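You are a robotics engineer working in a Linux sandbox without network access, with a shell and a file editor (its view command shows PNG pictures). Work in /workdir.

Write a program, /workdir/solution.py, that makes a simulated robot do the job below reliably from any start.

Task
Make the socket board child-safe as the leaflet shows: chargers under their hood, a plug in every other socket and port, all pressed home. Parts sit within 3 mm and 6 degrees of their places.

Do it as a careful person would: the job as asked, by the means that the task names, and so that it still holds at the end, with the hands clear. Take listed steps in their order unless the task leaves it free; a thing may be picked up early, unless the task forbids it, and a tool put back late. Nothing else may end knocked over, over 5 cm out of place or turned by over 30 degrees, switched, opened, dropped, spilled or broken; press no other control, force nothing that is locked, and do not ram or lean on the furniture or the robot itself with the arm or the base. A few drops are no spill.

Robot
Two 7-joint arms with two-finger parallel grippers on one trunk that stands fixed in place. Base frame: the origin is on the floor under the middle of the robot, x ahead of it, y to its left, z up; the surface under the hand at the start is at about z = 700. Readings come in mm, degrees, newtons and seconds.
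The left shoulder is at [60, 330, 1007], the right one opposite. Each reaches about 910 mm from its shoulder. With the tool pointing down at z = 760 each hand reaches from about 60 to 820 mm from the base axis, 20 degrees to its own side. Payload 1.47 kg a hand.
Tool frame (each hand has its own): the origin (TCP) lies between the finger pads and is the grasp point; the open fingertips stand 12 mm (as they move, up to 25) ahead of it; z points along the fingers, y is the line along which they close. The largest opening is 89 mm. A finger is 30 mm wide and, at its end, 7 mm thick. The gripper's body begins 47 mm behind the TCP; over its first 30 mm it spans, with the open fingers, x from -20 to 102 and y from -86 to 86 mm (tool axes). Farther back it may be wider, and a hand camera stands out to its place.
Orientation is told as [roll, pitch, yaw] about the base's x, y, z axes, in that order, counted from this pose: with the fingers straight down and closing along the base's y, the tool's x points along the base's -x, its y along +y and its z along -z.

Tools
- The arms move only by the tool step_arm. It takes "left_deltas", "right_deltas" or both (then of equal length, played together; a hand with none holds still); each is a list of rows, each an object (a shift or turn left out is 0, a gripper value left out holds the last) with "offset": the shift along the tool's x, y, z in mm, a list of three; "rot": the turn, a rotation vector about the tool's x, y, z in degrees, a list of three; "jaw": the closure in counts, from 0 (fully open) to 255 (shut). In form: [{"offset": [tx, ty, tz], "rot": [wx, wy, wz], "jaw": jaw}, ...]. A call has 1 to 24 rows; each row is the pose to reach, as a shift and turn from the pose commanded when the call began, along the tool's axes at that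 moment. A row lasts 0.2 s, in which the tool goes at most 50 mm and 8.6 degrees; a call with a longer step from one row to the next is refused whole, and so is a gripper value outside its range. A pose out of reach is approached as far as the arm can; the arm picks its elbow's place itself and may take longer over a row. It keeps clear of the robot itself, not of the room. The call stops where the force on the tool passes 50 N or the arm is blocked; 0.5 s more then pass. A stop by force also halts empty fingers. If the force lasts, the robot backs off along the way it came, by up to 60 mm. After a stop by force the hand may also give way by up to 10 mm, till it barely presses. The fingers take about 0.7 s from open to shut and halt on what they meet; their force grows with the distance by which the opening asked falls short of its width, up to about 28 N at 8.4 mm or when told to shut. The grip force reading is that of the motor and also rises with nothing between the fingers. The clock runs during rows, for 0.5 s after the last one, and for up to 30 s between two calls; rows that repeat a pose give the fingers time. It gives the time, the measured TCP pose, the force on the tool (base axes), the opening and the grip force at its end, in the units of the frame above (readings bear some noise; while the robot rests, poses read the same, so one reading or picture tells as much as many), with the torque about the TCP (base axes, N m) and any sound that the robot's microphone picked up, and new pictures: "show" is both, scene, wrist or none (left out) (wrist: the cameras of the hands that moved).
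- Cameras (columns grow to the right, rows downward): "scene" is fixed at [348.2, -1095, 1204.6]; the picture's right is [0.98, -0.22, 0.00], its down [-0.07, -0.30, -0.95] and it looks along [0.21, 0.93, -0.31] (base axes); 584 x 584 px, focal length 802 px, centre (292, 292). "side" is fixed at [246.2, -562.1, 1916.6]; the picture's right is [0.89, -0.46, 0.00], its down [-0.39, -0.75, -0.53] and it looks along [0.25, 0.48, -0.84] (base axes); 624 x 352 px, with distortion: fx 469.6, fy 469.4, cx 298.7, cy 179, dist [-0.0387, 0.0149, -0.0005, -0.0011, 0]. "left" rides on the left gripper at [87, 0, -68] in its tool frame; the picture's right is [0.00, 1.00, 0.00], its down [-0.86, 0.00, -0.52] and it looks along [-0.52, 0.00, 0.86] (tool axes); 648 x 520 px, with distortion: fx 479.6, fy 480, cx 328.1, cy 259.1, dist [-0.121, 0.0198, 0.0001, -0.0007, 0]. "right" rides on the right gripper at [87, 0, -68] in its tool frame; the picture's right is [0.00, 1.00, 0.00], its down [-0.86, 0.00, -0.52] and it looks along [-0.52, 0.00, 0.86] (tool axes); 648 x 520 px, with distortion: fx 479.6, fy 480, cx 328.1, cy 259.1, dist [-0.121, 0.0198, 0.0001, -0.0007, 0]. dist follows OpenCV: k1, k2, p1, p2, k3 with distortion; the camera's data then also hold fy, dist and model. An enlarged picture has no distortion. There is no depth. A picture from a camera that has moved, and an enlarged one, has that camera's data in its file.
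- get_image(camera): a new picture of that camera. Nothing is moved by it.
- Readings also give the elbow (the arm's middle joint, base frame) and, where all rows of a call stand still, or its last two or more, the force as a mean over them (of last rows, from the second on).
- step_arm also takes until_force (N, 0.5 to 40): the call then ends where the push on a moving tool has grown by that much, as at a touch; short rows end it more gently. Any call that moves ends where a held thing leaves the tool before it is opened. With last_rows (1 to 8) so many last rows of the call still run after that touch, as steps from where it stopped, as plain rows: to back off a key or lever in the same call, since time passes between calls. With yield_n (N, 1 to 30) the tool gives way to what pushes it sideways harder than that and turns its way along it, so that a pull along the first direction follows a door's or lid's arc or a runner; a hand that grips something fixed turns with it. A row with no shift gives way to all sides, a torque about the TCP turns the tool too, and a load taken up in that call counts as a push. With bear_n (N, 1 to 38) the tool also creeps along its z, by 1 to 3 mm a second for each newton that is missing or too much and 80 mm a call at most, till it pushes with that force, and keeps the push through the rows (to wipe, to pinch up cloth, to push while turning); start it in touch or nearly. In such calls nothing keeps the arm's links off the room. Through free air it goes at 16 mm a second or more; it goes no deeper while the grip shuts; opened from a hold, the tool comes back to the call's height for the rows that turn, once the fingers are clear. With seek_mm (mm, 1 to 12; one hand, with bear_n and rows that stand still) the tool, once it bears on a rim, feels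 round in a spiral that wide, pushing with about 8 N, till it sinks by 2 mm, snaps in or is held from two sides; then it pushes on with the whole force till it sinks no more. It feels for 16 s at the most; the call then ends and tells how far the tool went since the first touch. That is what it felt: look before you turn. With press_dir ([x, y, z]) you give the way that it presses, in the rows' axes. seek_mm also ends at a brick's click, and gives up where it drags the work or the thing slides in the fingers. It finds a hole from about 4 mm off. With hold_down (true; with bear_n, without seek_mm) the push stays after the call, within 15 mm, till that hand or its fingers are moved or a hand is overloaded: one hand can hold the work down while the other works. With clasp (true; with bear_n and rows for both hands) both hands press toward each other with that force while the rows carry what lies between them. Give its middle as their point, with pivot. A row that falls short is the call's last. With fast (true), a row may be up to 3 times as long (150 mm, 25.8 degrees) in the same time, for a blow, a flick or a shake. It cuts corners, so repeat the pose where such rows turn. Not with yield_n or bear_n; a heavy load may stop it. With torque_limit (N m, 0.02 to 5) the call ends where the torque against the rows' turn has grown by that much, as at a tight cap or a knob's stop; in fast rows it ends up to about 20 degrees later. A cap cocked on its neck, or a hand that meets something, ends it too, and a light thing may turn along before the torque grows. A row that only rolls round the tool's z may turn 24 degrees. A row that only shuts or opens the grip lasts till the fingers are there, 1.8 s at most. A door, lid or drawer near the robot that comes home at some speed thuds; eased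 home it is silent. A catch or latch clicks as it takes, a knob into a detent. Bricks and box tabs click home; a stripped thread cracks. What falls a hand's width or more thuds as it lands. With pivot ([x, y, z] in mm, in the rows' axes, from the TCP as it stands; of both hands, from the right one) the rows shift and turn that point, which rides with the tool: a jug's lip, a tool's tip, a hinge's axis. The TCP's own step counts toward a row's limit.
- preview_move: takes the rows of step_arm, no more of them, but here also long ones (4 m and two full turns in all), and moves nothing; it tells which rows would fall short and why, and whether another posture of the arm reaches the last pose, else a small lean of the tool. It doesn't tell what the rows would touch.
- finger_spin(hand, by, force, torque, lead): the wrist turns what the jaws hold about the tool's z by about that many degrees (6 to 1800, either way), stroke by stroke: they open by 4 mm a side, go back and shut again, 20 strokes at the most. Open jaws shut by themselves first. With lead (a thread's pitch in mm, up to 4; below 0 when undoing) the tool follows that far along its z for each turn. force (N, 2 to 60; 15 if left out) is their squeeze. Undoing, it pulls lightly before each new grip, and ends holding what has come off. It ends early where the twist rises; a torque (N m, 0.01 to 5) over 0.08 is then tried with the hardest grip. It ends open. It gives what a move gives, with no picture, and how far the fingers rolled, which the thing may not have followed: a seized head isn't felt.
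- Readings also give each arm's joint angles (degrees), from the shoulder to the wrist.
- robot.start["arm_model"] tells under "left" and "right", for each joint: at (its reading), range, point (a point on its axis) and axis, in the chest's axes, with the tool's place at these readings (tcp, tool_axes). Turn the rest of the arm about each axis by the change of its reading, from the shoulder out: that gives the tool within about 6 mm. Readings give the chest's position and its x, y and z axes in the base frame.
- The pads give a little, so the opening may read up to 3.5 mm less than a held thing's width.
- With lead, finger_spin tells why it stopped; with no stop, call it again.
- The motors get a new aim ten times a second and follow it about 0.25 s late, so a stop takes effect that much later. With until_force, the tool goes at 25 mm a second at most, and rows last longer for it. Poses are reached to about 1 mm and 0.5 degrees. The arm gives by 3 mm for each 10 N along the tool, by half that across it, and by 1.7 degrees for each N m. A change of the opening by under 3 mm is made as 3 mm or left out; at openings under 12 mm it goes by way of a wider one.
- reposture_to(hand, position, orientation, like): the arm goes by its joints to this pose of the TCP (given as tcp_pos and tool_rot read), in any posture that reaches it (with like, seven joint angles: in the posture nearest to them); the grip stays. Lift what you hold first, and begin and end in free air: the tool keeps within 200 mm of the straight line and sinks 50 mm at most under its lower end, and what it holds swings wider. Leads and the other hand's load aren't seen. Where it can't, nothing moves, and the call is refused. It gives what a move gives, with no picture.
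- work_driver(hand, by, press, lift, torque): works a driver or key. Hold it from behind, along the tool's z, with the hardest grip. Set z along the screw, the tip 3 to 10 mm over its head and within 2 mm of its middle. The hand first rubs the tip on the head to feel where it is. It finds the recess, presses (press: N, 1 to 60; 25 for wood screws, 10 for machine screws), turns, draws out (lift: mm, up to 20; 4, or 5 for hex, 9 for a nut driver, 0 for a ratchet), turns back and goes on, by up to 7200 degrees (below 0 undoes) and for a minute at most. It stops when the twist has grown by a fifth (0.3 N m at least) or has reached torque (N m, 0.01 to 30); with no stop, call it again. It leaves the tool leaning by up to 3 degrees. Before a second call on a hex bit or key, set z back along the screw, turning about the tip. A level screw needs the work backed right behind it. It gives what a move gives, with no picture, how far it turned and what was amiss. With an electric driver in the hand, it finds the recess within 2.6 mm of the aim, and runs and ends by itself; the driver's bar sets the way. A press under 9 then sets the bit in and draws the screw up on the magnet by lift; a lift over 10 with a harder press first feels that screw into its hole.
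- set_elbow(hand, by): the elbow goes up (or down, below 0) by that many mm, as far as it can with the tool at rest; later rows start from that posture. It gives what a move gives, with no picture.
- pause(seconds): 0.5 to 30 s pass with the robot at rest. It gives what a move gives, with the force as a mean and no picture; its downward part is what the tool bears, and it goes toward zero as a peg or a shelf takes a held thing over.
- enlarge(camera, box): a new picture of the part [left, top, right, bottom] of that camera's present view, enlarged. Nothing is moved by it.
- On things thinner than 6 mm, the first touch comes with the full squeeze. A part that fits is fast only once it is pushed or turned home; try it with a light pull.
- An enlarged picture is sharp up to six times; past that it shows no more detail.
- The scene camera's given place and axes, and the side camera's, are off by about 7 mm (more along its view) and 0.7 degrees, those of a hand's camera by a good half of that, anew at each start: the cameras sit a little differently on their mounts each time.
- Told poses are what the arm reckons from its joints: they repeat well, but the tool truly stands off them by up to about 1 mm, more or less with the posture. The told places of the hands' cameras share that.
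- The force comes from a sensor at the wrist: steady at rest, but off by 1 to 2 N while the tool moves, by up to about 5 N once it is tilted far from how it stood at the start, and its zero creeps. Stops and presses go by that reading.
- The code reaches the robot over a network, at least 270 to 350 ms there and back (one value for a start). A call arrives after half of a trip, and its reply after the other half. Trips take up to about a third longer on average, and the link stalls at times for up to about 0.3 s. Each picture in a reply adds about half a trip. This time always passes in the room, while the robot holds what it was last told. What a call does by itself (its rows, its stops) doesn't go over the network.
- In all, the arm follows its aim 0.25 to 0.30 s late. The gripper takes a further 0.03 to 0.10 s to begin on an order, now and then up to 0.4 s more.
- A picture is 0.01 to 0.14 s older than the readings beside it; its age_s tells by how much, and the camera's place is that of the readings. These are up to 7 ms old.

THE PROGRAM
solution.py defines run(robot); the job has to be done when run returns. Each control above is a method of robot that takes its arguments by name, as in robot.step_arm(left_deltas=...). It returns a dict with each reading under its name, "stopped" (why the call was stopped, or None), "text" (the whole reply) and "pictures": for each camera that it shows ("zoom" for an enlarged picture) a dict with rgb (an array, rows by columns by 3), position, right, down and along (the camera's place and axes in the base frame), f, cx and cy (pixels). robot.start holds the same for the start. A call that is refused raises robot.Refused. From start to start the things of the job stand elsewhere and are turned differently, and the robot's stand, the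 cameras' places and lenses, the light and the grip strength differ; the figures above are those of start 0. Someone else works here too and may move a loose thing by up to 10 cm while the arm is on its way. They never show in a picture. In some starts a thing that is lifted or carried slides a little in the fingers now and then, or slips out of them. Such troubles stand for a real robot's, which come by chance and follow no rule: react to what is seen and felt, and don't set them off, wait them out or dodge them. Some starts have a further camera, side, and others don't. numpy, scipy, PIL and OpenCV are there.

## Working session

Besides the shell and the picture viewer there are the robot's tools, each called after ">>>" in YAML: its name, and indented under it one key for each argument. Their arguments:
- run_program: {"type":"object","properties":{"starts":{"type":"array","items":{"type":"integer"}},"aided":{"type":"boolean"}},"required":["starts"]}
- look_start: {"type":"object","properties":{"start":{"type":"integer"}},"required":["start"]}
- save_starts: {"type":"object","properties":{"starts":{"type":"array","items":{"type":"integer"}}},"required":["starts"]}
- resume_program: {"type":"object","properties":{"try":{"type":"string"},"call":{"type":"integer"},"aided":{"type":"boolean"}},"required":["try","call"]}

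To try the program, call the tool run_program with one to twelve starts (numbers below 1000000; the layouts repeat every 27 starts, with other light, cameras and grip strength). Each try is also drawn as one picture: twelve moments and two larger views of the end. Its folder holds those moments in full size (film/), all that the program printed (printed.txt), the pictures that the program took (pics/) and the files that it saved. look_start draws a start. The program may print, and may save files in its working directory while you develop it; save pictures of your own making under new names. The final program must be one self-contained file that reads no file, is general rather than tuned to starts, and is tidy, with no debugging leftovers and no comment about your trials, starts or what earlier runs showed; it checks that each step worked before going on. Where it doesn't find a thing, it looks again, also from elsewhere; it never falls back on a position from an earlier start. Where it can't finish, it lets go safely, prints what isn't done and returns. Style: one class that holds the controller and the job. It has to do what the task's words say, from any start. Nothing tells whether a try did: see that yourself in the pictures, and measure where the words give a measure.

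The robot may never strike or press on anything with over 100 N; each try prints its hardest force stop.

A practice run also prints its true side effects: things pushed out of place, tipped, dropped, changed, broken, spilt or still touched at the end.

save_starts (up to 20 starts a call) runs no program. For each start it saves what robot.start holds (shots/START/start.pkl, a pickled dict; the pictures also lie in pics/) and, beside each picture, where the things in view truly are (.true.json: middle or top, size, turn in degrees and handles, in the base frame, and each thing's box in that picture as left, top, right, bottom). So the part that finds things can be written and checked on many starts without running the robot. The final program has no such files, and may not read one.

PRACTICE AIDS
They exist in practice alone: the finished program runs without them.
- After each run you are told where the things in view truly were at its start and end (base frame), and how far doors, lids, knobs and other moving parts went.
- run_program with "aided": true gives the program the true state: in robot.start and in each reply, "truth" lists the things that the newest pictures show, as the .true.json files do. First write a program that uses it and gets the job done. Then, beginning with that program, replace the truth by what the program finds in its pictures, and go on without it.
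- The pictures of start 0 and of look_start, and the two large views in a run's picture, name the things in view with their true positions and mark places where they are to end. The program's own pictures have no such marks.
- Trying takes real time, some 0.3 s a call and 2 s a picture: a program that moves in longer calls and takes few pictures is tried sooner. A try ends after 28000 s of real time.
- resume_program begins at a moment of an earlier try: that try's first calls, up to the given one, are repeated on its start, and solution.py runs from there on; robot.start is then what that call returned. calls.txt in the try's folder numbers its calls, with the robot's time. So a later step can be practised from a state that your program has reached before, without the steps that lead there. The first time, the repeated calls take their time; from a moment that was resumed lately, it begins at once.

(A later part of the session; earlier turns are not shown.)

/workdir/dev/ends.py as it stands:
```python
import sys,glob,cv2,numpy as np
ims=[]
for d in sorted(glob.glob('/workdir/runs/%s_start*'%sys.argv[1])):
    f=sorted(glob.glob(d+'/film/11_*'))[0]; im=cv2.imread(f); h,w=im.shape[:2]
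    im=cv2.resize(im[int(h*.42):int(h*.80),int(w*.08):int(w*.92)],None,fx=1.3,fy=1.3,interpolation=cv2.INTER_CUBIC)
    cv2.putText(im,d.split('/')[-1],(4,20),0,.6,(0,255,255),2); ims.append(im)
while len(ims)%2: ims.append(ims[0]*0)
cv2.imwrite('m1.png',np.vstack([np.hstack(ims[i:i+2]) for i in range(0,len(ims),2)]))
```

>>> run_program:
  starts: [125,126,127,128,129,130]

```text
start 125: the program ran to its end; ended at 985 s after 657 calls; force stops 0; side effects: none; picture: runs/041_start125/film.png
truly, at the start (base frame, mm): socket board middle [635.0, -23.0, 739.0], turned 8.0 degrees; wall charger middle [536.0, 405.0, 747.0], turned -90.0 degrees; wall charger middle [600.0, 405.0, 747.0], turned -90.0 degrees; wall charger middle [664.0, 405.0, 747.0], turned -90.0 degrees; three-pin safety plug middle [523.0, 194.0, 732.0], turned 67.0 degrees; three-pin safety plug middle [743.0, 352.0, 733.0], turned 145.0 degrees; three-pin safety plug middle [686.0, 493.0, 717.0], turned 53.0 degrees; three-pin safety plug middle [535.0, 544.0, 716.0], turned 2.0 degrees; three-pin safety plug middle [880.0, 307.0, 732.0], turned 158.0 degrees; three-pin safety plug middle [833.0, 183.0, 732.0], turned -77.0 degrees; two-pin safety plug middle [550.0, -245.0, 735.0], turned -90.0 degrees; two-pin safety plug middle [605.0, -245.0, 735.0], turned -90.0 degrees; two-pin safety plug middle [660.0, -245.0, 735.0], turned -90.0 degrees; port plug middle [541.0, -320.0, 738.0], turned -90.0 degrees; port plug middle [587.0, -320.0, 738.0], turned -90.0 degrees; port plug middle [633.0, -320.0, 738.0], turned -90.0 degrees
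truly, at the end (base frame, mm): socket board middle [633.0, -23.0, 739.0], turned 8.0 degrees; wall charger middle [550.0, -92.0, 776.0], turned -172.0 degrees; wall charger middle [511.0, -97.0, 775.0], turned -171.0 degrees; wall charger middle [473.0, -103.0, 775.0], turned -172.0 degrees; three-pin safety plug middle [692.0, 18.0, 756.0], turned 8.0 degrees; three-pin safety plug middle [581.0, 2.0, 756.0], turned 8.0 degrees; three-pin safety plug middle [637.0, 10.0, 756.0], turned 8.0 degrees; three-pin safety plug middle [748.0, 26.0, 757.0], turned 8.0 degrees; three-pin safety plug middle [470.0, -14.0, 755.0], turned 8.0 degrees; three-pin safety plug middle [526.0, -6.0, 755.0], turned 8.0 degrees; two-pin safety plug middle [685.0, -72.0, 757.0], turned -172.0 degrees; two-pin safety plug middle [643.0, -78.0, 757.0], turned -172.0 degrees; two-pin safety plug middle [602.0, -84.0, 756.0], turned -172.0 degrees; port plug middle [728.0, -66.0, 760.0], turned 9.0 degrees; port plug middle [758.0, -62.0, 760.0], turned 9.0 degrees; port plug middle [788.0, -57.0, 760.0], turned 9.0 degrees
All parts are seated.

start 126: the program ran to its end; ended at 1425 s after 860 calls; force stops 0; side effects: none; picture: runs/041_start126/film.png
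truly, at the start (base frame, mm): socket board middle [588.0, -60.0, 739.0], turned -158.0 degrees; wall charger middle [536.0, 355.0, 747.0], turned -90.0 degrees; wall charger middle [600.0, 355.0, 747.0], turned -90.0 degrees; wall charger middle [664.0, 355.0, 747.0], turned -90.0 degrees; three-pin safety plug middle [596.0, 308.0, 731.0], turned 52.0 degrees; three-pin safety plug middle [793.0, 356.0, 732.0], turned -122.0 degrees; three-pin safety plug middle [776.0, 162.0, 732.0], turned -115.0 degrees; three-pin safety plug middle [684.0, 449.0, 717.0], turned -89.0 degrees; three-pin safety plug middle [629.0, 186.0, 732.0], turned -22.0 degrees; three-pin safety plug middle [902.0, 266.0, 732.0], turned 8.0 degrees; two-pin safety plug middle [550.0, -295.0, 735.0], turned -90.0 degrees; two-pin safety plug middle [605.0, -295.0, 735.0], turned -90.0 degrees; two-pin safety plug middle [660.0, -295.0, 735.0], turned -90.0 degrees; port plug middle [541.0, -370.0, 738.0], turned -90.0 degrees; port plug middle [587.0, -370.0, 738.0], turned -90.0 degrees; port plug middle [633.0, -370.0, 738.0], turned -90.0 degrees
truly, at the end (base frame, mm): socket board middle [584.0, -60.0, 739.0], turned -158.0 degrees; wall charger middle [720.0, 56.0, 777.0], turned -158.0 degrees; wall charger middle [684.0, 41.0, 777.0], turned -158.0 degrees; wall charger middle [648.0, 26.0, 776.0], turned -158.0 degrees; three-pin safety plug middle [537.0, -114.0, 755.0], turned -158.0 degrees; three-pin safety plug middle [589.0, -93.0, 756.0], turned -158.0 degrees; three-pin safety plug middle [744.0, -30.0, 757.0], turned -158.0 degrees; three-pin safety plug middle [692.0, -51.0, 757.0], turned -158.0 degrees; three-pin safety plug middle [641.0, -72.0, 756.0], turned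 -158.0 degrees; three-pin safety plug middle [485.0, -135.0, 755.0], turned -158.0 degrees; two-pin safety plug middle [600.0, 7.0, 756.0], turned 22.0 degrees; two-pin safety plug middle [561.0, -9.0, 756.0], turned 22.0 degrees; two-pin safety plug middle [522.0, -25.0, 756.0], turned 22.0 degrees; port plug middle [481.0, -42.0, 758.0], turned 21.0 degrees; port plug middle [426.0, -64.0, 758.0], turned -158.0 degrees; port plug middle [454.0, -53.0, 758.0], turned 22.0 degrees
Setback: the three-pin plug is not seen where it was.
All parts are seated.

start 127: the program ran to its end; ended at 1081 s after 693 calls; force stops 0; side effects: none; picture: runs/041_start127/film.png
truly, at the start (base frame, mm): socket board middle [668.0, -37.0, 739.0], turned 8.0 degrees; wall charger middle [586.0, 355.0, 747.0], turned -90.0 degrees; wall charger middle [650.0, 355.0, 747.0], turned -90.0 degrees; wall charger middle [714.0, 355.0, 747.0], turned -90.0 degrees; three-pin safety plug middle [629.0, 141.0, 732.0], turned 164.0 degrees; three-pin safety plug middle [818.0, 485.0, 716.0], turned 83.0 degrees; three-pin safety plug middle [856.0, 138.0, 732.0], turned 64.0 degrees; three-pin safety plug middle [829.0, 205.0, 732.0], turned -57.0 degrees; three-pin safety plug middle [640.0, 447.0, 717.0], turned -40.0 degrees; three-pin safety plug middle [708.0, 174.0, 732.0], turned -38.0 degrees; two-pin safety plug middle [600.0, -295.0, 735.0], turned -90.0 degrees; two-pin safety plug middle [655.0, -295.0, 735.0], turned -90.0 degrees; two-pin safety plug middle [710.0, -295.0, 735.0], turned -90.0 degrees; port plug middle [591.0, -370.0, 738.0], turned -90.0 degrees; port plug middle [637.0, -370.0, 738.0], turned -90.0 degrees; port plug middle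 [683.0, -370.0, 738.0], turned -90.0 degrees
truly, at the end (base frame, mm): socket board middle [661.0, -31.0, 739.0], turned 10.0 degrees; wall charger middle [580.0, -103.0, 776.0], turned -170.0 degrees; wall charger middle [542.0, -109.0, 775.0], turned 10.0 degrees; wall charger middle [504.0, -116.0, 775.0], turned -170.0 degrees; three-pin safety plug middle [718.0, 12.0, 756.0], turned 10.0 degrees; three-pin safety plug middle [553.0, -18.0, 755.0], turned 10.0 degrees; three-pin safety plug middle [498.0, -28.0, 755.0], turned 10.0 degrees; three-pin safety plug middle [773.0, 22.0, 757.0], turned 10.0 degrees; three-pin safety plug middle [663.0, 2.0, 756.0], turned 10.0 degrees; three-pin safety plug middle [608.0, -8.0, 756.0], turned 10.0 degrees; two-pin safety plug middle [714.0, -78.0, 757.0], turned -170.0 degrees; two-pin safety plug middle [673.0, -85.0, 757.0], turned -170.0 degrees; two-pin safety plug middle [632.0, -93.0, 756.0], turned -170.0 degrees; port plug middle [758.0, -70.0, 760.0], turned 10.0 degrees; port plug middle [787.0, -65.0, 760.0], turned 10.0 degrees; port plug middle [817.0, -59.0, 760.0], turned 10.0 degrees
All parts are seated.

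start 128: the program ran to its end; ended at 1159 s after 762 calls; force stops 0; side effects: none; picture: runs/041_start128/film.png
truly, at the start (base frame, mm): socket board middle [568.0, -27.0, 739.0], turned -24.0 degrees; wall charger middle [536.0, 405.0, 747.0], turned -90.0 degrees; wall charger middle [600.0, 405.0, 747.0], turned -90.0 degrees; wall charger middle [664.0, 405.0, 747.0], turned -90.0 degrees; three-pin safety plug middle [563.0, 345.0, 733.0], turned -151.0 degrees; three-pin safety plug middle [741.0, 398.0, 732.0], turned 172.0 degrees; three-pin safety plug middle [528.0, 497.0, 716.0], turned -13.0 degrees; three-pin safety plug middle [617.0, 194.0, 732.0], turned -64.0 degrees; three-pin safety plug middle [851.0, 390.0, 732.0], turned 40.0 degrees; three-pin safety plug middle [809.0, 250.0, 731.0], turned -107.0 degrees; two-pin safety plug middle [550.0, -245.0, 735.0], turned -90.0 degrees; two-pin safety plug middle [605.0, -245.0, 735.0], turned -90.0 degrees; two-pin safety plug middle [660.0, -245.0, 735.0], turned -90.0 degrees; port plug middle [541.0, -320.0, 738.0], turned -90.0 degrees; port plug middle [587.0, -320.0, 738.0], turned -90.0 degrees; port plug middle [633.0, -320.0, 738.0], turned -90.0 degrees
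truly, at the end (base frame, mm): socket board middle [560.0, -26.0, 739.0], turned -25.0 degrees; wall charger middle [453.0, -39.0, 775.0], turned 155.0 degrees; wall charger middle [418.0, -22.0, 775.0], turned 155.0 degrees; wall charger middle [382.0, -6.0, 774.0], turned 155.0 degrees; three-pin safety plug middle [632.0, -24.0, 756.0], turned -25.0 degrees; three-pin safety plug middle [581.0, 0.0, 756.0], turned -25.0 degrees; three-pin safety plug middle [479.0, 46.0, 755.0], turned -25.0 degrees; three-pin safety plug middle [683.0, -47.0, 757.0], turned -25.0 degrees; three-pin safety plug middle [428.0, 70.0, 755.0], turned -25.0 degrees; three-pin safety plug middle [530.0, 23.0, 756.0], turned -25.0 degrees; two-pin safety plug middle [577.0, -96.0, 756.0], turned 155.0 degrees; two-pin safety plug middle [539.0, -78.0, 756.0], turned 155.0 degrees; two-pin safety plug middle [501.0, -61.0, 756.0], turned 155.0 degrees; port plug middle [699.0, -151.0, 760.0], turned -25.0 degrees; port plug middle [644.0, -126.0, 760.0], turned 154.0 degrees; port plug middle [672.0, -139.0, 760.0], turned 156.0 degrees
Setback: the arm does not get to the pose.
Setback: the move was stopped: stopped in row 1 (right hand): the held thing left the tool; the commanded pose is now the measured one.
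All parts are seated.

start 129: the program ran to its end; ended at 1637 s after 1004 calls; force stops 0; side effects: none; picture: runs/041_start129/film.png
truly, at the start (base frame, mm): socket board middle [528.0, -76.0, 738.0], turned -158.0 degrees; wall charger middle [536.0, 305.0, 747.0], turned -90.0 degrees; wall charger middle [600.0, 305.0, 747.0], turned -90.0 degrees; wall charger middle [664.0, 305.0, 747.0], turned -90.0 degrees; three-pin safety plug middle [533.0, 208.0, 735.0], turned -90.0 degrees; three-pin safety plug middle [768.0, 277.0, 732.0], turned -127.0 degrees; three-pin safety plug middle [611.0, 212.0, 735.0], turned 76.0 degrees; three-pin safety plug middle [835.0, 292.0, 732.0], turned 31.0 degrees; three-pin safety plug middle [766.0, 352.0, 732.0], turned -88.0 degrees; three-pin safety plug middle [699.0, 255.0, 731.0], turned 116.0 degrees; two-pin safety plug middle [550.0, -345.0, 735.0], turned -90.0 degrees; two-pin safety plug middle [605.0, -345.0, 735.0], turned -90.0 degrees; two-pin safety plug middle [660.0, -345.0, 735.0], turned -90.0 degrees; port plug middle [541.0, -420.0, 738.0], turned -90.0 degrees; port plug middle [587.0, -420.0, 738.0], turned -90.0 degrees; port plug middle [633.0, -420.0, 738.0], turned -90.0 degrees
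truly, at the end (base frame, mm): socket board middle [525.0, -81.0, 738.0], turned -157.0 degrees; wall charger middle [659.0, 37.0, 777.0], turned -157.0 degrees; wall charger middle [623.0, 22.0, 777.0], turned -157.0 degrees; wall charger middle [587.0, 6.0, 776.0], turned -157.0 degrees; three-pin safety plug middle [685.0, -48.0, 757.0], turned -157.0 degrees; three-pin safety plug middle [478.0, -135.0, 755.0], turned -157.0 degrees; three-pin safety plug middle [633.0, -70.0, 757.0], turned -157.0 degrees; three-pin safety plug middle [427.0, -157.0, 755.0], turned -157.0 degrees; three-pin safety plug middle [530.0, -114.0, 756.0], turned -157.0 degrees; three-pin safety plug middle [582.0, -92.0, 756.0], turned -157.0 degrees; two-pin safety plug middle [540.0, -14.0, 756.0], turned 23.0 degrees; two-pin safety plug middle [501.0, -30.0, 756.0], turned 23.0 degrees; two-pin safety plug middle [463.0, -47.0, 755.0], turned 23.0 degrees; port plug middle [422.0, -64.0, 757.0], turned 22.0 degrees; port plug middle [367.0, -87.0, 757.0], turned -157.0 degrees; port plug middle [394.0, -75.0, 757.0], turned 22.0 degrees
Setback: the port plug does not go in.
Setback: the port plug does not go in.
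All parts are seated.

start 130: the program ran to its end; ended at 1154 s after 703 calls; force stops 0; side effects: none; picture: runs/041_start130/film.png
truly, at the start (base frame, mm): socket board middle [564.0, -69.0, 740.0], turned 136.0 degrees; wall charger middle [536.0, 305.0, 747.0], turned -90.0 degrees; wall charger middle [600.0, 305.0, 747.0], turned -90.0 degrees; wall charger middle [664.0, 305.0, 747.0], turned -90.0 degrees; three-pin safety plug middle [533.0, 208.0, 735.0], turned -90.0 degrees; three-pin safety plug middle [590.0, 208.0, 735.0], turned -90.0 degrees; three-pin safety plug middle [731.0, 296.0, 732.0], turned 99.0 degrees; three-pin safety plug middle [704.0, 208.0, 735.0], turned -90.0 degrees; three-pin safety plug middle [696.0, 363.0, 732.0], turned -19.0 degrees; three-pin safety plug middle [839.0, 256.0, 731.0], turned -118.0 degrees; two-pin safety plug middle [550.0, -345.0, 735.0], turned -90.0 degrees; two-pin safety plug middle [605.0, -345.0, 735.0], turned -90.0 degrees; two-pin safety plug middle [660.0, -345.0, 735.0], turned -90.0 degrees; port plug middle [541.0, -420.0, 738.0], turned -90.0 degrees; port plug middle [587.0, -420.0, 738.0], turned -90.0 degrees; port plug middle [633.0, -420.0, 738.0], turned -90.0 degrees
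truly, at the end (base frame, mm): socket board middle [563.0, -69.0, 740.0], turned 136.0 degrees; wall charger middle [668.0, -93.0, 777.0], turned -44.0 degrees; wall charger middle [696.0, -121.0, 777.0], turned 136.0 degrees; wall charger middle [724.0, -148.0, 777.0], turned -44.0 degrees; three-pin safety plug middle [575.0, -126.0, 757.0], turned 136.0 degrees; three-pin safety plug middle [535.0, -87.0, 757.0], turned 136.0 degrees; three-pin safety plug middle [454.0, -9.0, 757.0], turned 136.0 degrees; three-pin safety plug middle [615.0, -165.0, 757.0], turned 136.0 degrees; three-pin safety plug middle [494.0, -48.0, 757.0], turned 136.0 degrees; three-pin safety plug middle [655.0, -204.0, 757.0], turned 136.0 degrees; two-pin safety plug middle [630.0, -57.0, 757.0], turned 136.0 degrees; two-pin safety plug middle [600.0, -28.0, 758.0], turned 136.0 degrees; two-pin safety plug middle [570.0, 1.0, 757.0], turned -44.0 degrees; port plug middle [538.0, 32.0, 760.0], turned -43.0 degrees; port plug middle [495.0, 74.0, 760.0], turned -44.0 degrees; port plug middle [517.0, 53.0, 760.0], turned 136.0 degrees
All parts are seated.
```

```bash
cd /workdir/dev && ls ../runs/041_start125 ../runs/041_start125/film; ls ../runs/041_start125/pics | tail -8; python ends.py 041
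```

```text
../runs/041_start125:
calls.txt
film
film.png
pics
printed.txt
solution.py

../runs/041_start125/film:
00_0s.png
01_39s.png
02_93s.png
03_118s.png
04_169s.png
05_238s.png
06_331s.png
07_457s.png
08_629s.png
09_736s.png
10_863s.png
11_985s.png
697_right.json
697_right.png
698_zoom.json
698_zoom.png
708_right.json
708_right.png
709_zoom.json
709_zoom.png
```

View /workdir/dev/m1.png

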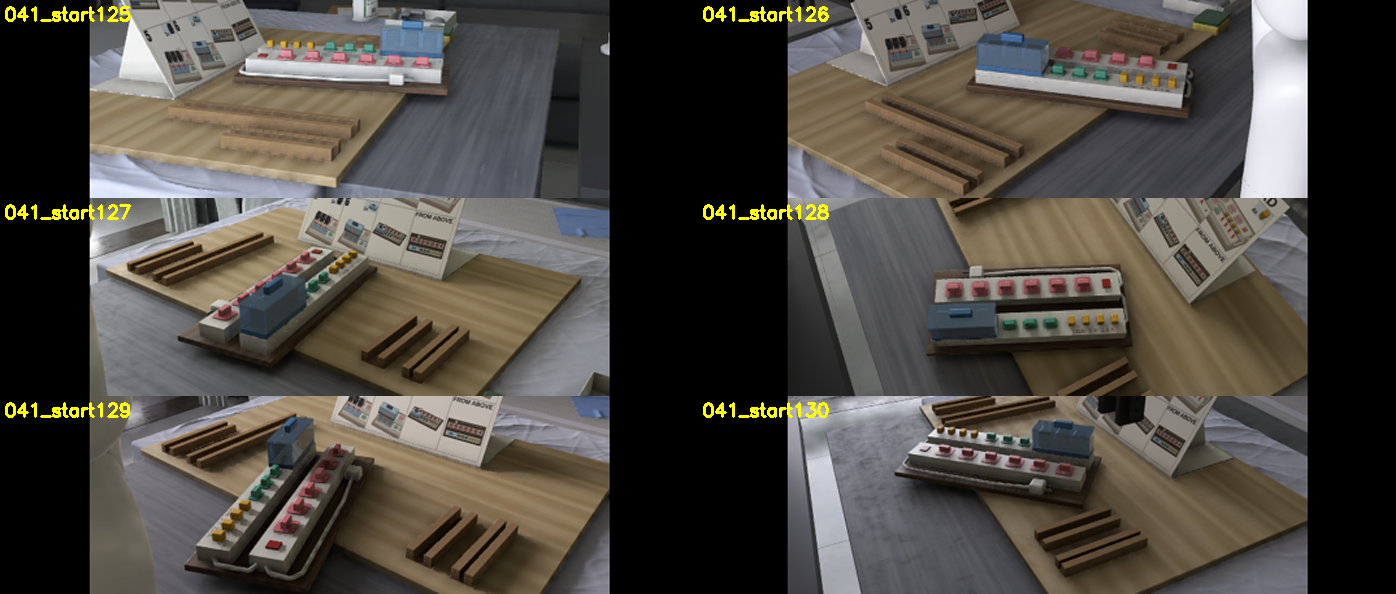

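```bash
cd /workdir/dev && cat > lastpics.py <<'E'
import sys,glob,cv2,numpy as np,os
rows=[]
for d in sorted(glob.glob('/workdir/runs/%s_start*'%sys.argv[1])):
    fs=sorted(glob.glob(d+'/pics/*.png'),key=lambda f:int(os.path.basename(f).split('_')[0]))
    f=fs[-1]; im=cv2.resize(cv2.imread(f),(486,390)); cv2.putText(im,d.split('/')[-1]+' '+os.path.basename(f),(4,20),0,.6,(0,255,255),2); rows.append(im)
while len(rows)%3: rows.append(rows[0]*0)
cv2.imwrite('m2.png',np.vstack([np.hstack(rows[i:i+3]) for i in range(0,len(rows),3)]))
E
python lastpics.py 041; ls ../runs/041_start129/pics | wc -l; grep -n "seek\|snap" ../runs/041_start129/calls.txt | cut -c1-170 | tail -30
```

```text
622
```

View /workdir/dev/m2.png

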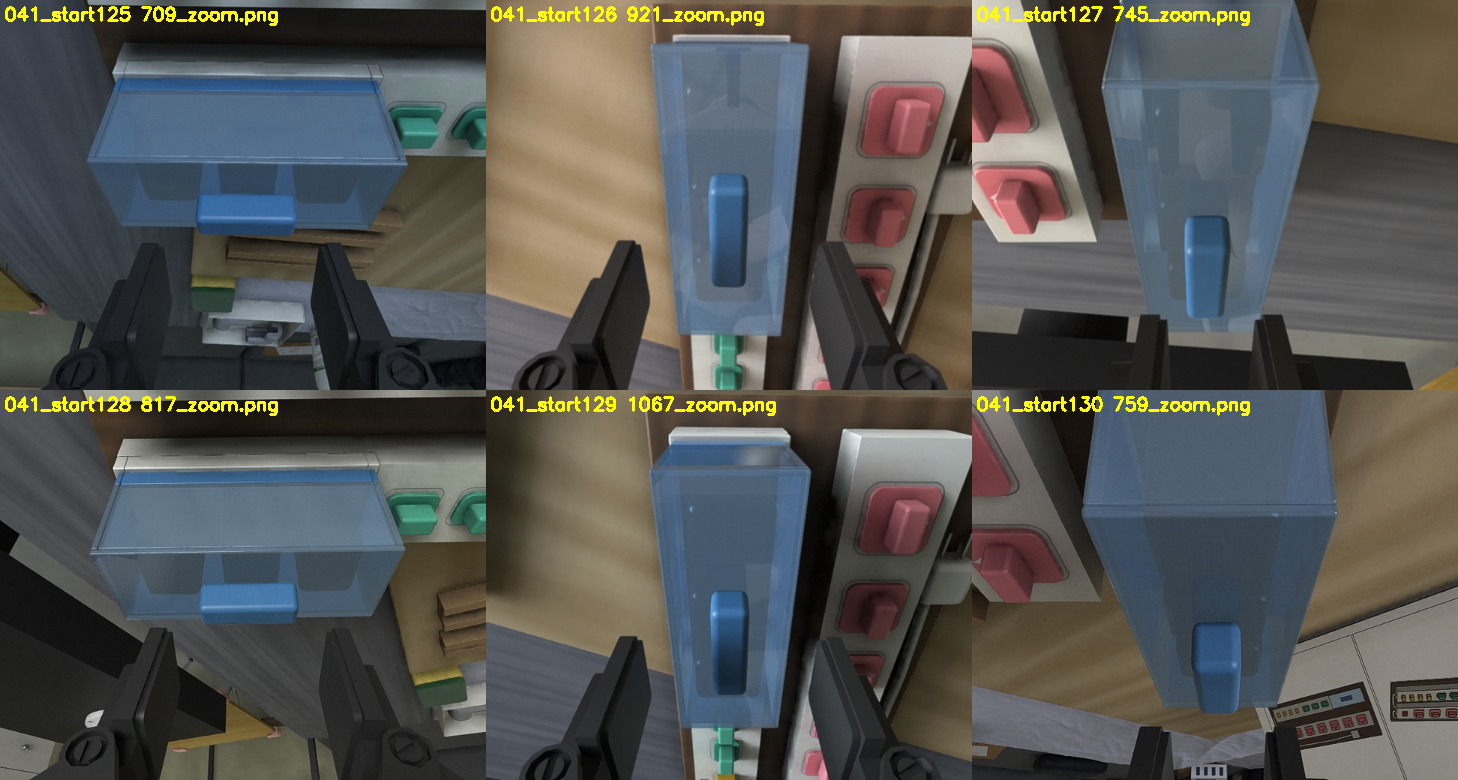

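>>> run_program:
  starts: [131,132,133,134,135,136]

```text
start 131: the program ran to its end; ended at 1133 s after 727 calls; force stops 0; side effects: none; picture: runs/042_start131/film.png
truly, at the start (base frame, mm): socket board middle [578.0, -1.0, 739.0], turned 8.0 degrees; wall charger middle [536.0, 355.0, 747.0], turned -90.0 degrees; wall charger middle [600.0, 355.0, 747.0], turned -90.0 degrees; wall charger middle [664.0, 355.0, 747.0], turned -90.0 degrees; three-pin safety plug middle [570.0, 452.0, 717.0], turned 94.0 degrees; three-pin safety plug middle [844.0, 111.0, 732.0], turned 168.0 degrees; three-pin safety plug middle [588.0, 166.0, 732.0], turned -157.0 degrees; three-pin safety plug middle [905.0, 241.0, 732.0], turned 149.0 degrees; three-pin safety plug middle [594.0, 295.0, 733.0], turned 179.0 degrees; three-pin safety plug middle [807.0, 363.0, 732.0], turned 32.0 degrees; two-pin safety plug middle [550.0, -295.0, 735.0], turned -90.0 degrees; two-pin safety plug middle [605.0, -295.0, 735.0], turned -90.0 degrees; two-pin safety plug middle [660.0, -295.0, 735.0], turned -90.0 degrees; port plug middle [541.0, -370.0, 738.0], turned -90.0 degrees; port plug middle [587.0, -370.0, 738.0], turned -90.0 degrees; port plug middle [633.0, -370.0, 738.0], turned -90.0 degrees
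truly, at the end (base frame, mm): socket board middle [576.0, 0.0, 739.0], turned 7.0 degrees; wall charger middle [491.0, -68.0, 776.0], turned -173.0 degrees; wall charger middle [453.0, -72.0, 775.0], turned 8.0 degrees; wall charger middle [414.0, -77.0, 775.0], turned -173.0 degrees; three-pin safety plug middle [690.0, 48.0, 757.0], turned 7.0 degrees; three-pin safety plug middle [468.0, 18.0, 755.0], turned 7.0 degrees; three-pin safety plug middle [635.0, 40.0, 756.0], turned 7.0 degrees; three-pin safety plug middle [413.0, 11.0, 755.0], turned 7.0 degrees; three-pin safety plug middle [579.0, 33.0, 756.0], turned 7.0 degrees; three-pin safety plug middle [524.0, 26.0, 755.0], turned 7.0 degrees; two-pin safety plug middle [626.0, -50.0, 757.0], turned -172.0 degrees; two-pin safety plug middle [585.0, -55.0, 756.0], turned -173.0 degrees; two-pin safety plug middle [543.0, -61.0, 756.0], turned -173.0 degrees; port plug middle [700.0, -40.0, 760.0], turned -172.0 degrees; port plug middle [729.0, -36.0, 760.0], turned -172.0 degrees; port plug middle [759.0, -32.0, 760.0], turned 8.0 degrees
Setback: the move was stopped: stopped in row 7 (right hand): the held thing left the tool; the commanded pose is now the measured one.
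All parts are seated.

start 132: the program ran to its end; ended at 1089 s after 671 calls; force stops 0; side effects: none; picture: runs/042_start132/film.png
truly, at the start (base frame, mm): socket board middle [603.0, 17.0, 739.0], turned 169.0 degrees; wall charger middle [536.0, 405.0, 747.0], turned -90.0 degrees; wall charger middle [600.0, 405.0, 747.0], turned -90.0 degrees; wall charger middle [664.0, 405.0, 747.0], turned -90.0 degrees; three-pin safety plug middle [526.0, 214.0, 732.0], turned -18.0 degrees; three-pin safety plug middle [640.0, 499.0, 717.0], turned 75.0 degrees; three-pin safety plug middle [815.0, 422.0, 732.0], turned 29.0 degrees; three-pin safety plug middle [747.0, 447.0, 732.0], turned -23.0 degrees; three-pin safety plug middle [902.0, 338.0, 732.0], turned 143.0 degrees; three-pin safety plug middle [831.0, 203.0, 732.0], turned 64.0 degrees; two-pin safety plug middle [550.0, -245.0, 735.0], turned -90.0 degrees; two-pin safety plug middle [605.0, -245.0, 735.0], turned -90.0 degrees; two-pin safety plug middle [660.0, -245.0, 735.0], turned -90.0 degrees; port plug middle [541.0, -320.0, 738.0], turned -90.0 degrees; port plug middle [587.0, -320.0, 738.0], turned -90.0 degrees; port plug middle [633.0, -320.0, 738.0], turned -90.0 degrees
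truly, at the end (base frame, mm): socket board middle [606.0, 10.0, 739.0], turned 168.0 degrees; wall charger middle [746.0, 37.0, 777.0], turned -12.0 degrees; wall charger middle [708.0, 46.0, 777.0], turned -12.0 degrees; wall charger middle [784.0, 29.0, 777.0], turned -13.0 degrees; three-pin safety plug middle [646.0, -31.0, 756.0], turned 168.0 degrees; three-pin safety plug middle [700.0, -43.0, 757.0], turned 168.0 degrees; three-pin safety plug middle [536.0, -7.0, 756.0], turned 168.0 degrees; three-pin safety plug middle [591.0, -19.0, 756.0], turned 168.0 degrees; three-pin safety plug middle [755.0, -55.0, 757.0], turned 168.0 degrees; three-pin safety plug middle [482.0, 5.0, 755.0], turned 168.0 degrees; two-pin safety plug middle [657.0, 56.0, 757.0], turned 168.0 degrees; two-pin safety plug middle [616.0, 65.0, 756.0], turned -12.0 degrees; two-pin safety plug middle [575.0, 74.0, 756.0], turned -12.0 degrees; port plug middle [532.0, 84.0, 758.0], turned -12.0 degrees; port plug middle [473.0, 97.0, 758.0], turned -12.0 degrees; port plug middle [502.0, 90.0, 758.0], turned -12.0 degrees
All parts are seated.

start 133: the program ran to its end; ended at 1053 s after 704 calls; force stops 0; side effects: none; picture: runs/042_start133/film.png
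truly, at the start (base frame, mm): socket board middle [534.0, 39.0, 739.0], turned 30.0 degrees; wall charger middle [536.0, 455.0, 747.0], turned -90.0 degrees; wall charger middle [600.0, 455.0, 747.0], turned -90.0 degrees; wall charger middle [664.0, 455.0, 747.0], turned -90.0 degrees; three-pin safety plug middle [533.0, 358.0, 735.0], turned -90.0 degrees; three-pin safety plug middle [644.0, 515.0, 732.0], turned -15.0 degrees; three-pin safety plug middle [604.0, 583.0, 716.0], turned 69.0 degrees; three-pin safety plug middle [798.0, 273.0, 732.0], turned 16.0 degrees; three-pin safety plug middle [689.0, 588.0, 717.0], turned -54.0 degrees; three-pin safety plug middle [599.0, 359.0, 735.0], turned 63.0 degrees; two-pin safety plug middle [550.0, -195.0, 735.0], turned -90.0 degrees; two-pin safety plug middle [605.0, -195.0, 735.0], turned -90.0 degrees; two-pin safety plug middle [660.0, -195.0, 735.0], turned -90.0 degrees; port plug middle [541.0, -270.0, 738.0], turned -90.0 degrees; port plug middle [587.0, -270.0, 738.0], turned -90.0 degrees; port plug middle [633.0, -270.0, 738.0], turned -90.0 degrees
truly, at the end (base frame, mm): socket board middle [528.0, 40.0, 739.0], turned 28.0 degrees; wall charger middle [474.0, -53.0, 775.0], turned -151.0 degrees; wall charger middle [439.0, -71.0, 774.0], turned -151.0 degrees; wall charger middle [405.0, -90.0, 774.0], turned -151.0 degrees; three-pin safety plug middle [618.0, 126.0, 757.0], turned 28.0 degrees; three-pin safety plug middle [471.0, 46.0, 755.0], turned 28.0 degrees; three-pin safety plug middle [520.0, 72.0, 756.0], turned 28.0 degrees; three-pin safety plug middle [372.0, -8.0, 754.0], turned 28.0 degrees; three-pin safety plug middle [421.0, 19.0, 754.0], turned 28.0 degrees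; three-pin safety plug middle [569.0, 99.0, 756.0], turned 28.0 degrees; two-pin safety plug middle [593.0, 12.0, 757.0], turned -151.0 degrees; two-pin safety plug middle [556.0, -8.0, 756.0], turned -151.0 degrees; two-pin safety plug middle [519.0, -28.0, 756.0], turned -151.0 degrees; port plug middle [632.0, 33.0, 760.0], turned -152.0 degrees; port plug middle [658.0, 47.0, 760.0], turned 28.0 degrees; port plug middle [685.0, 62.0, 760.0], turned -152.0 degrees
All parts are seated.

start 134: the program ran to its end; ended at 2621 s after 1649 calls; force stops 0; side effects: none; picture: runs/042_start134/film.png
truly, at the start (base frame, mm): socket board middle [559.0, -77.0, 739.0], turned -174.0 degrees; wall charger middle [536.0, 305.0, 747.0], turned -90.0 degrees; wall charger middle [600.0, 305.0, 747.0], turned -90.0 degrees; wall charger middle [664.0, 305.0, 747.0], turned -90.0 degrees; three-pin safety plug middle [541.0, 107.0, 732.0], turned -82.0 degrees; three-pin safety plug middle [806.0, 97.0, 732.0], turned -137.0 degrees; three-pin safety plug middle [846.0, 263.0, 732.0], turned -35.0 degrees; three-pin safety plug middle [655.0, 369.0, 732.0], turned 76.0 degrees; three-pin safety plug middle [600.0, 396.0, 717.0], turned -88.0 degrees; three-pin safety plug middle [882.0, 193.0, 732.0], turned 131.0 degrees; two-pin safety plug middle [550.0, -345.0, 735.0], turned -90.0 degrees; two-pin safety plug middle [605.0, -345.0, 735.0], turned -90.0 degrees; two-pin safety plug middle [660.0, -345.0, 735.0], turned -90.0 degrees; port plug middle [541.0, -420.0, 738.0], turned -90.0 degrees; port plug middle [587.0, -420.0, 738.0], turned -90.0 degrees; port plug middle [633.0, -420.0, 738.0], turned -90.0 degrees
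truly, at the end (base frame, mm): socket board middle [555.0, -85.0, 739.0], turned -174.0 degrees; wall charger middle [679.0, -15.0, 777.0], turned -174.0 degrees; wall charger middle [718.0, -11.0, 777.0], turned -174.0 degrees; wall charger middle [640.0, -19.0, 777.0], turned 6.0 degrees; three-pin safety plug middle [606.0, -112.0, 756.0], turned -174.0 degrees; three-pin safety plug middle [717.0, -100.0, 757.0], turned -174.0 degrees; three-pin safety plug middle [494.0, -123.0, 755.0], turned -174.0 degrees; three-pin safety plug middle [550.0, -117.0, 756.0], turned -174.0 degrees; three-pin safety plug middle [661.0, -106.0, 756.0], turned -174.0 degrees; three-pin safety plug middle [439.0, -129.0, 755.0], turned -174.0 degrees; two-pin safety plug middle [589.0, -25.0, 756.0], turned 6.0 degrees; two-pin safety plug middle [547.0, -29.0, 756.0], turned 6.0 degrees; two-pin safety plug middle [505.0, -34.0, 756.0], turned 6.0 degrees; port plug middle [461.0, -38.0, 758.0], turned 7.0 degrees; port plug middle [402.0, -44.0, 758.0], turned -174.0 degrees; port plug middle [372.0, -47.0, 757.0], turned -174.0 degrees
Setback: the three-pin plug is not seen where it was.
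Setback: the part does not come to rest over its seat.
Setback: the port plug does not come to lie handily.
Setback: the move was stopped: stopped in row 10 (right hand): the held thing left the tool; the commanded pose is now the measured one.
Setback: the port plug does not come to lie handily.
Setback: the hood has slipped out of the fingers.
Setback: the hood is not where it was.
Setback: the hood is not where it was.
Setback: the hood is not where it was.
Setback: the hood is not where it was.
Setback: the hood is not where it was.
All parts are seated.

start 135: the program ran to its end; ended at 1252 s after 806 calls; force stops 0; side effects: none; picture: runs/042_start135/film.png
truly, at the start (base frame, mm): socket board middle [619.0, 78.0, 739.0], turned -22.0 degrees; wall charger middle [536.0, 405.0, 747.0], turned -90.0 degrees; wall charger middle [600.0, 405.0, 747.0], turned -90.0 degrees; wall charger middle [664.0, 405.0, 747.0], turned -90.0 degrees; three-pin safety plug middle [533.0, 308.0, 735.0], turned -90.0 degrees; three-pin safety plug middle [736.0, 525.0, 717.0], turned 144.0 degrees; three-pin safety plug middle [647.0, 308.0, 735.0], turned -90.0 degrees; three-pin safety plug middle [774.0, 372.0, 732.0], turned -93.0 degrees; three-pin safety plug middle [761.0, 308.0, 735.0], turned -90.0 degrees; three-pin safety plug middle [917.0, 287.0, 732.0], turned -160.0 degrees; two-pin safety plug middle [550.0, -245.0, 735.0], turned -90.0 degrees; two-pin safety plug middle [605.0, -245.0, 735.0], turned -90.0 degrees; two-pin safety plug middle [660.0, -245.0, 735.0], turned -90.0 degrees; port plug middle [541.0, -320.0, 738.0], turned -90.0 degrees; port plug middle [587.0, -320.0, 738.0], turned -90.0 degrees; port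 plug middle [633.0, -320.0, 738.0], turned -90.0 degrees
truly, at the end (base frame, mm): socket board middle [615.0, 78.0, 739.0], turned -22.0 degrees; wall charger middle [508.0, 62.0, 776.0], turned -22.0 degrees; wall charger middle [472.0, 76.0, 775.0], turned 157.0 degrees; wall charger middle [436.0, 91.0, 775.0], turned 158.0 degrees; three-pin safety plug middle [738.0, 62.0, 757.0], turned -22.0 degrees; three-pin safety plug middle [634.0, 105.0, 756.0], turned -22.0 degrees; three-pin safety plug middle [686.0, 83.0, 757.0], turned -22.0 degrees; three-pin safety plug middle [530.0, 147.0, 755.0], turned -22.0 degrees; three-pin safety plug middle [582.0, 126.0, 756.0], turned -22.0 degrees; three-pin safety plug middle [479.0, 168.0, 755.0], turned -22.0 degrees; two-pin safety plug middle [634.0, 9.0, 757.0], turned 158.0 degrees; two-pin safety plug middle [595.0, 25.0, 756.0], turned 158.0 degrees; two-pin safety plug middle [556.0, 41.0, 756.0], turned 158.0 degrees; port plug middle [702.0, -18.0, 760.0], turned -22.0 degrees; port plug middle [730.0, -30.0, 760.0], turned 158.0 degrees; port plug middle [674.0, -7.0, 759.0], turned 158.0 degrees
Setback: the three-pin plug is not seen where it was.
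All parts are seated.

start 136: the program ran to its end; ended at 944 s after 629 calls; force stops 0; side effects: none; picture: runs/042_start136/film.png
truly, at the start (base frame, mm): socket board middle [663.0, 30.0, 740.0], turned -90.0 degrees; wall charger middle [536.0, 405.0, 747.0], turned -90.0 degrees; wall charger middle [600.0, 405.0, 747.0], turned -90.0 degrees; wall charger middle [664.0, 405.0, 747.0], turned -90.0 degrees; three-pin safety plug middle [525.0, 230.0, 732.0], turned -79.0 degrees; three-pin safety plug middle [726.0, 401.0, 732.0], turned -175.0 degrees; three-pin safety plug middle [696.0, 470.0, 732.0], turned -34.0 degrees; three-pin safety plug middle [829.0, 417.0, 732.0], turned 60.0 degrees; three-pin safety plug middle [664.0, 305.0, 735.0], turned -101.0 degrees; three-pin safety plug middle [595.0, 537.0, 716.0], turned 89.0 degrees; two-pin safety plug middle [550.0, -245.0, 735.0], turned -90.0 degrees; two-pin safety plug middle [605.0, -245.0, 735.0], turned -90.0 degrees; two-pin safety plug middle [660.0, -245.0, 735.0], turned -90.0 degrees; port plug middle [541.0, -320.0, 738.0], turned -90.0 degrees; port plug middle [587.0, -320.0, 738.0], turned -90.0 degrees; port plug middle [633.0, -320.0, 738.0], turned -90.0 degrees
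truly, at the end (base frame, mm): socket board middle [662.0, 28.0, 740.0], turned -90.0 degrees; wall charger middle [607.0, 199.0, 777.0], turned -90.0 degrees; wall charger middle [607.0, 120.0, 777.0], turned -90.0 degrees; wall charger middle [606.0, 160.0, 777.0], turned 90.0 degrees; three-pin safety plug middle [694.0, 76.0, 757.0], turned -90.0 degrees; three-pin safety plug middle [694.0, -36.0, 757.0], turned -90.0 degrees; three-pin safety plug middle [695.0, 188.0, 757.0], turned -90.0 degrees; three-pin safety plug middle [694.0, -92.0, 757.0], turned -90.0 degrees; three-pin safety plug middle [694.0, 132.0, 757.0], turned -90.0 degrees; three-pin safety plug middle [694.0, 20.0, 757.0], turned -90.0 degrees; two-pin safety plug middle [606.0, -15.0, 757.0], turned -90.0 degrees; two-pin safety plug middle [606.0, 27.0, 758.0], turned -90.0 degrees; two-pin safety plug middle [606.0, 69.0, 758.0], turned -90.0 degrees; port plug middle [605.0, -89.0, 760.0], turned -90.0 degrees; port plug middle [605.0, -149.0, 760.0], turned -89.0 degrees; port plug middle [606.0, -59.0, 760.0], turned 90.0 degrees
All parts are seated.
```

```bash
cd /workdir/dev && python ends.py 042; python lastpics.py 042
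```

```text
(no output)
```

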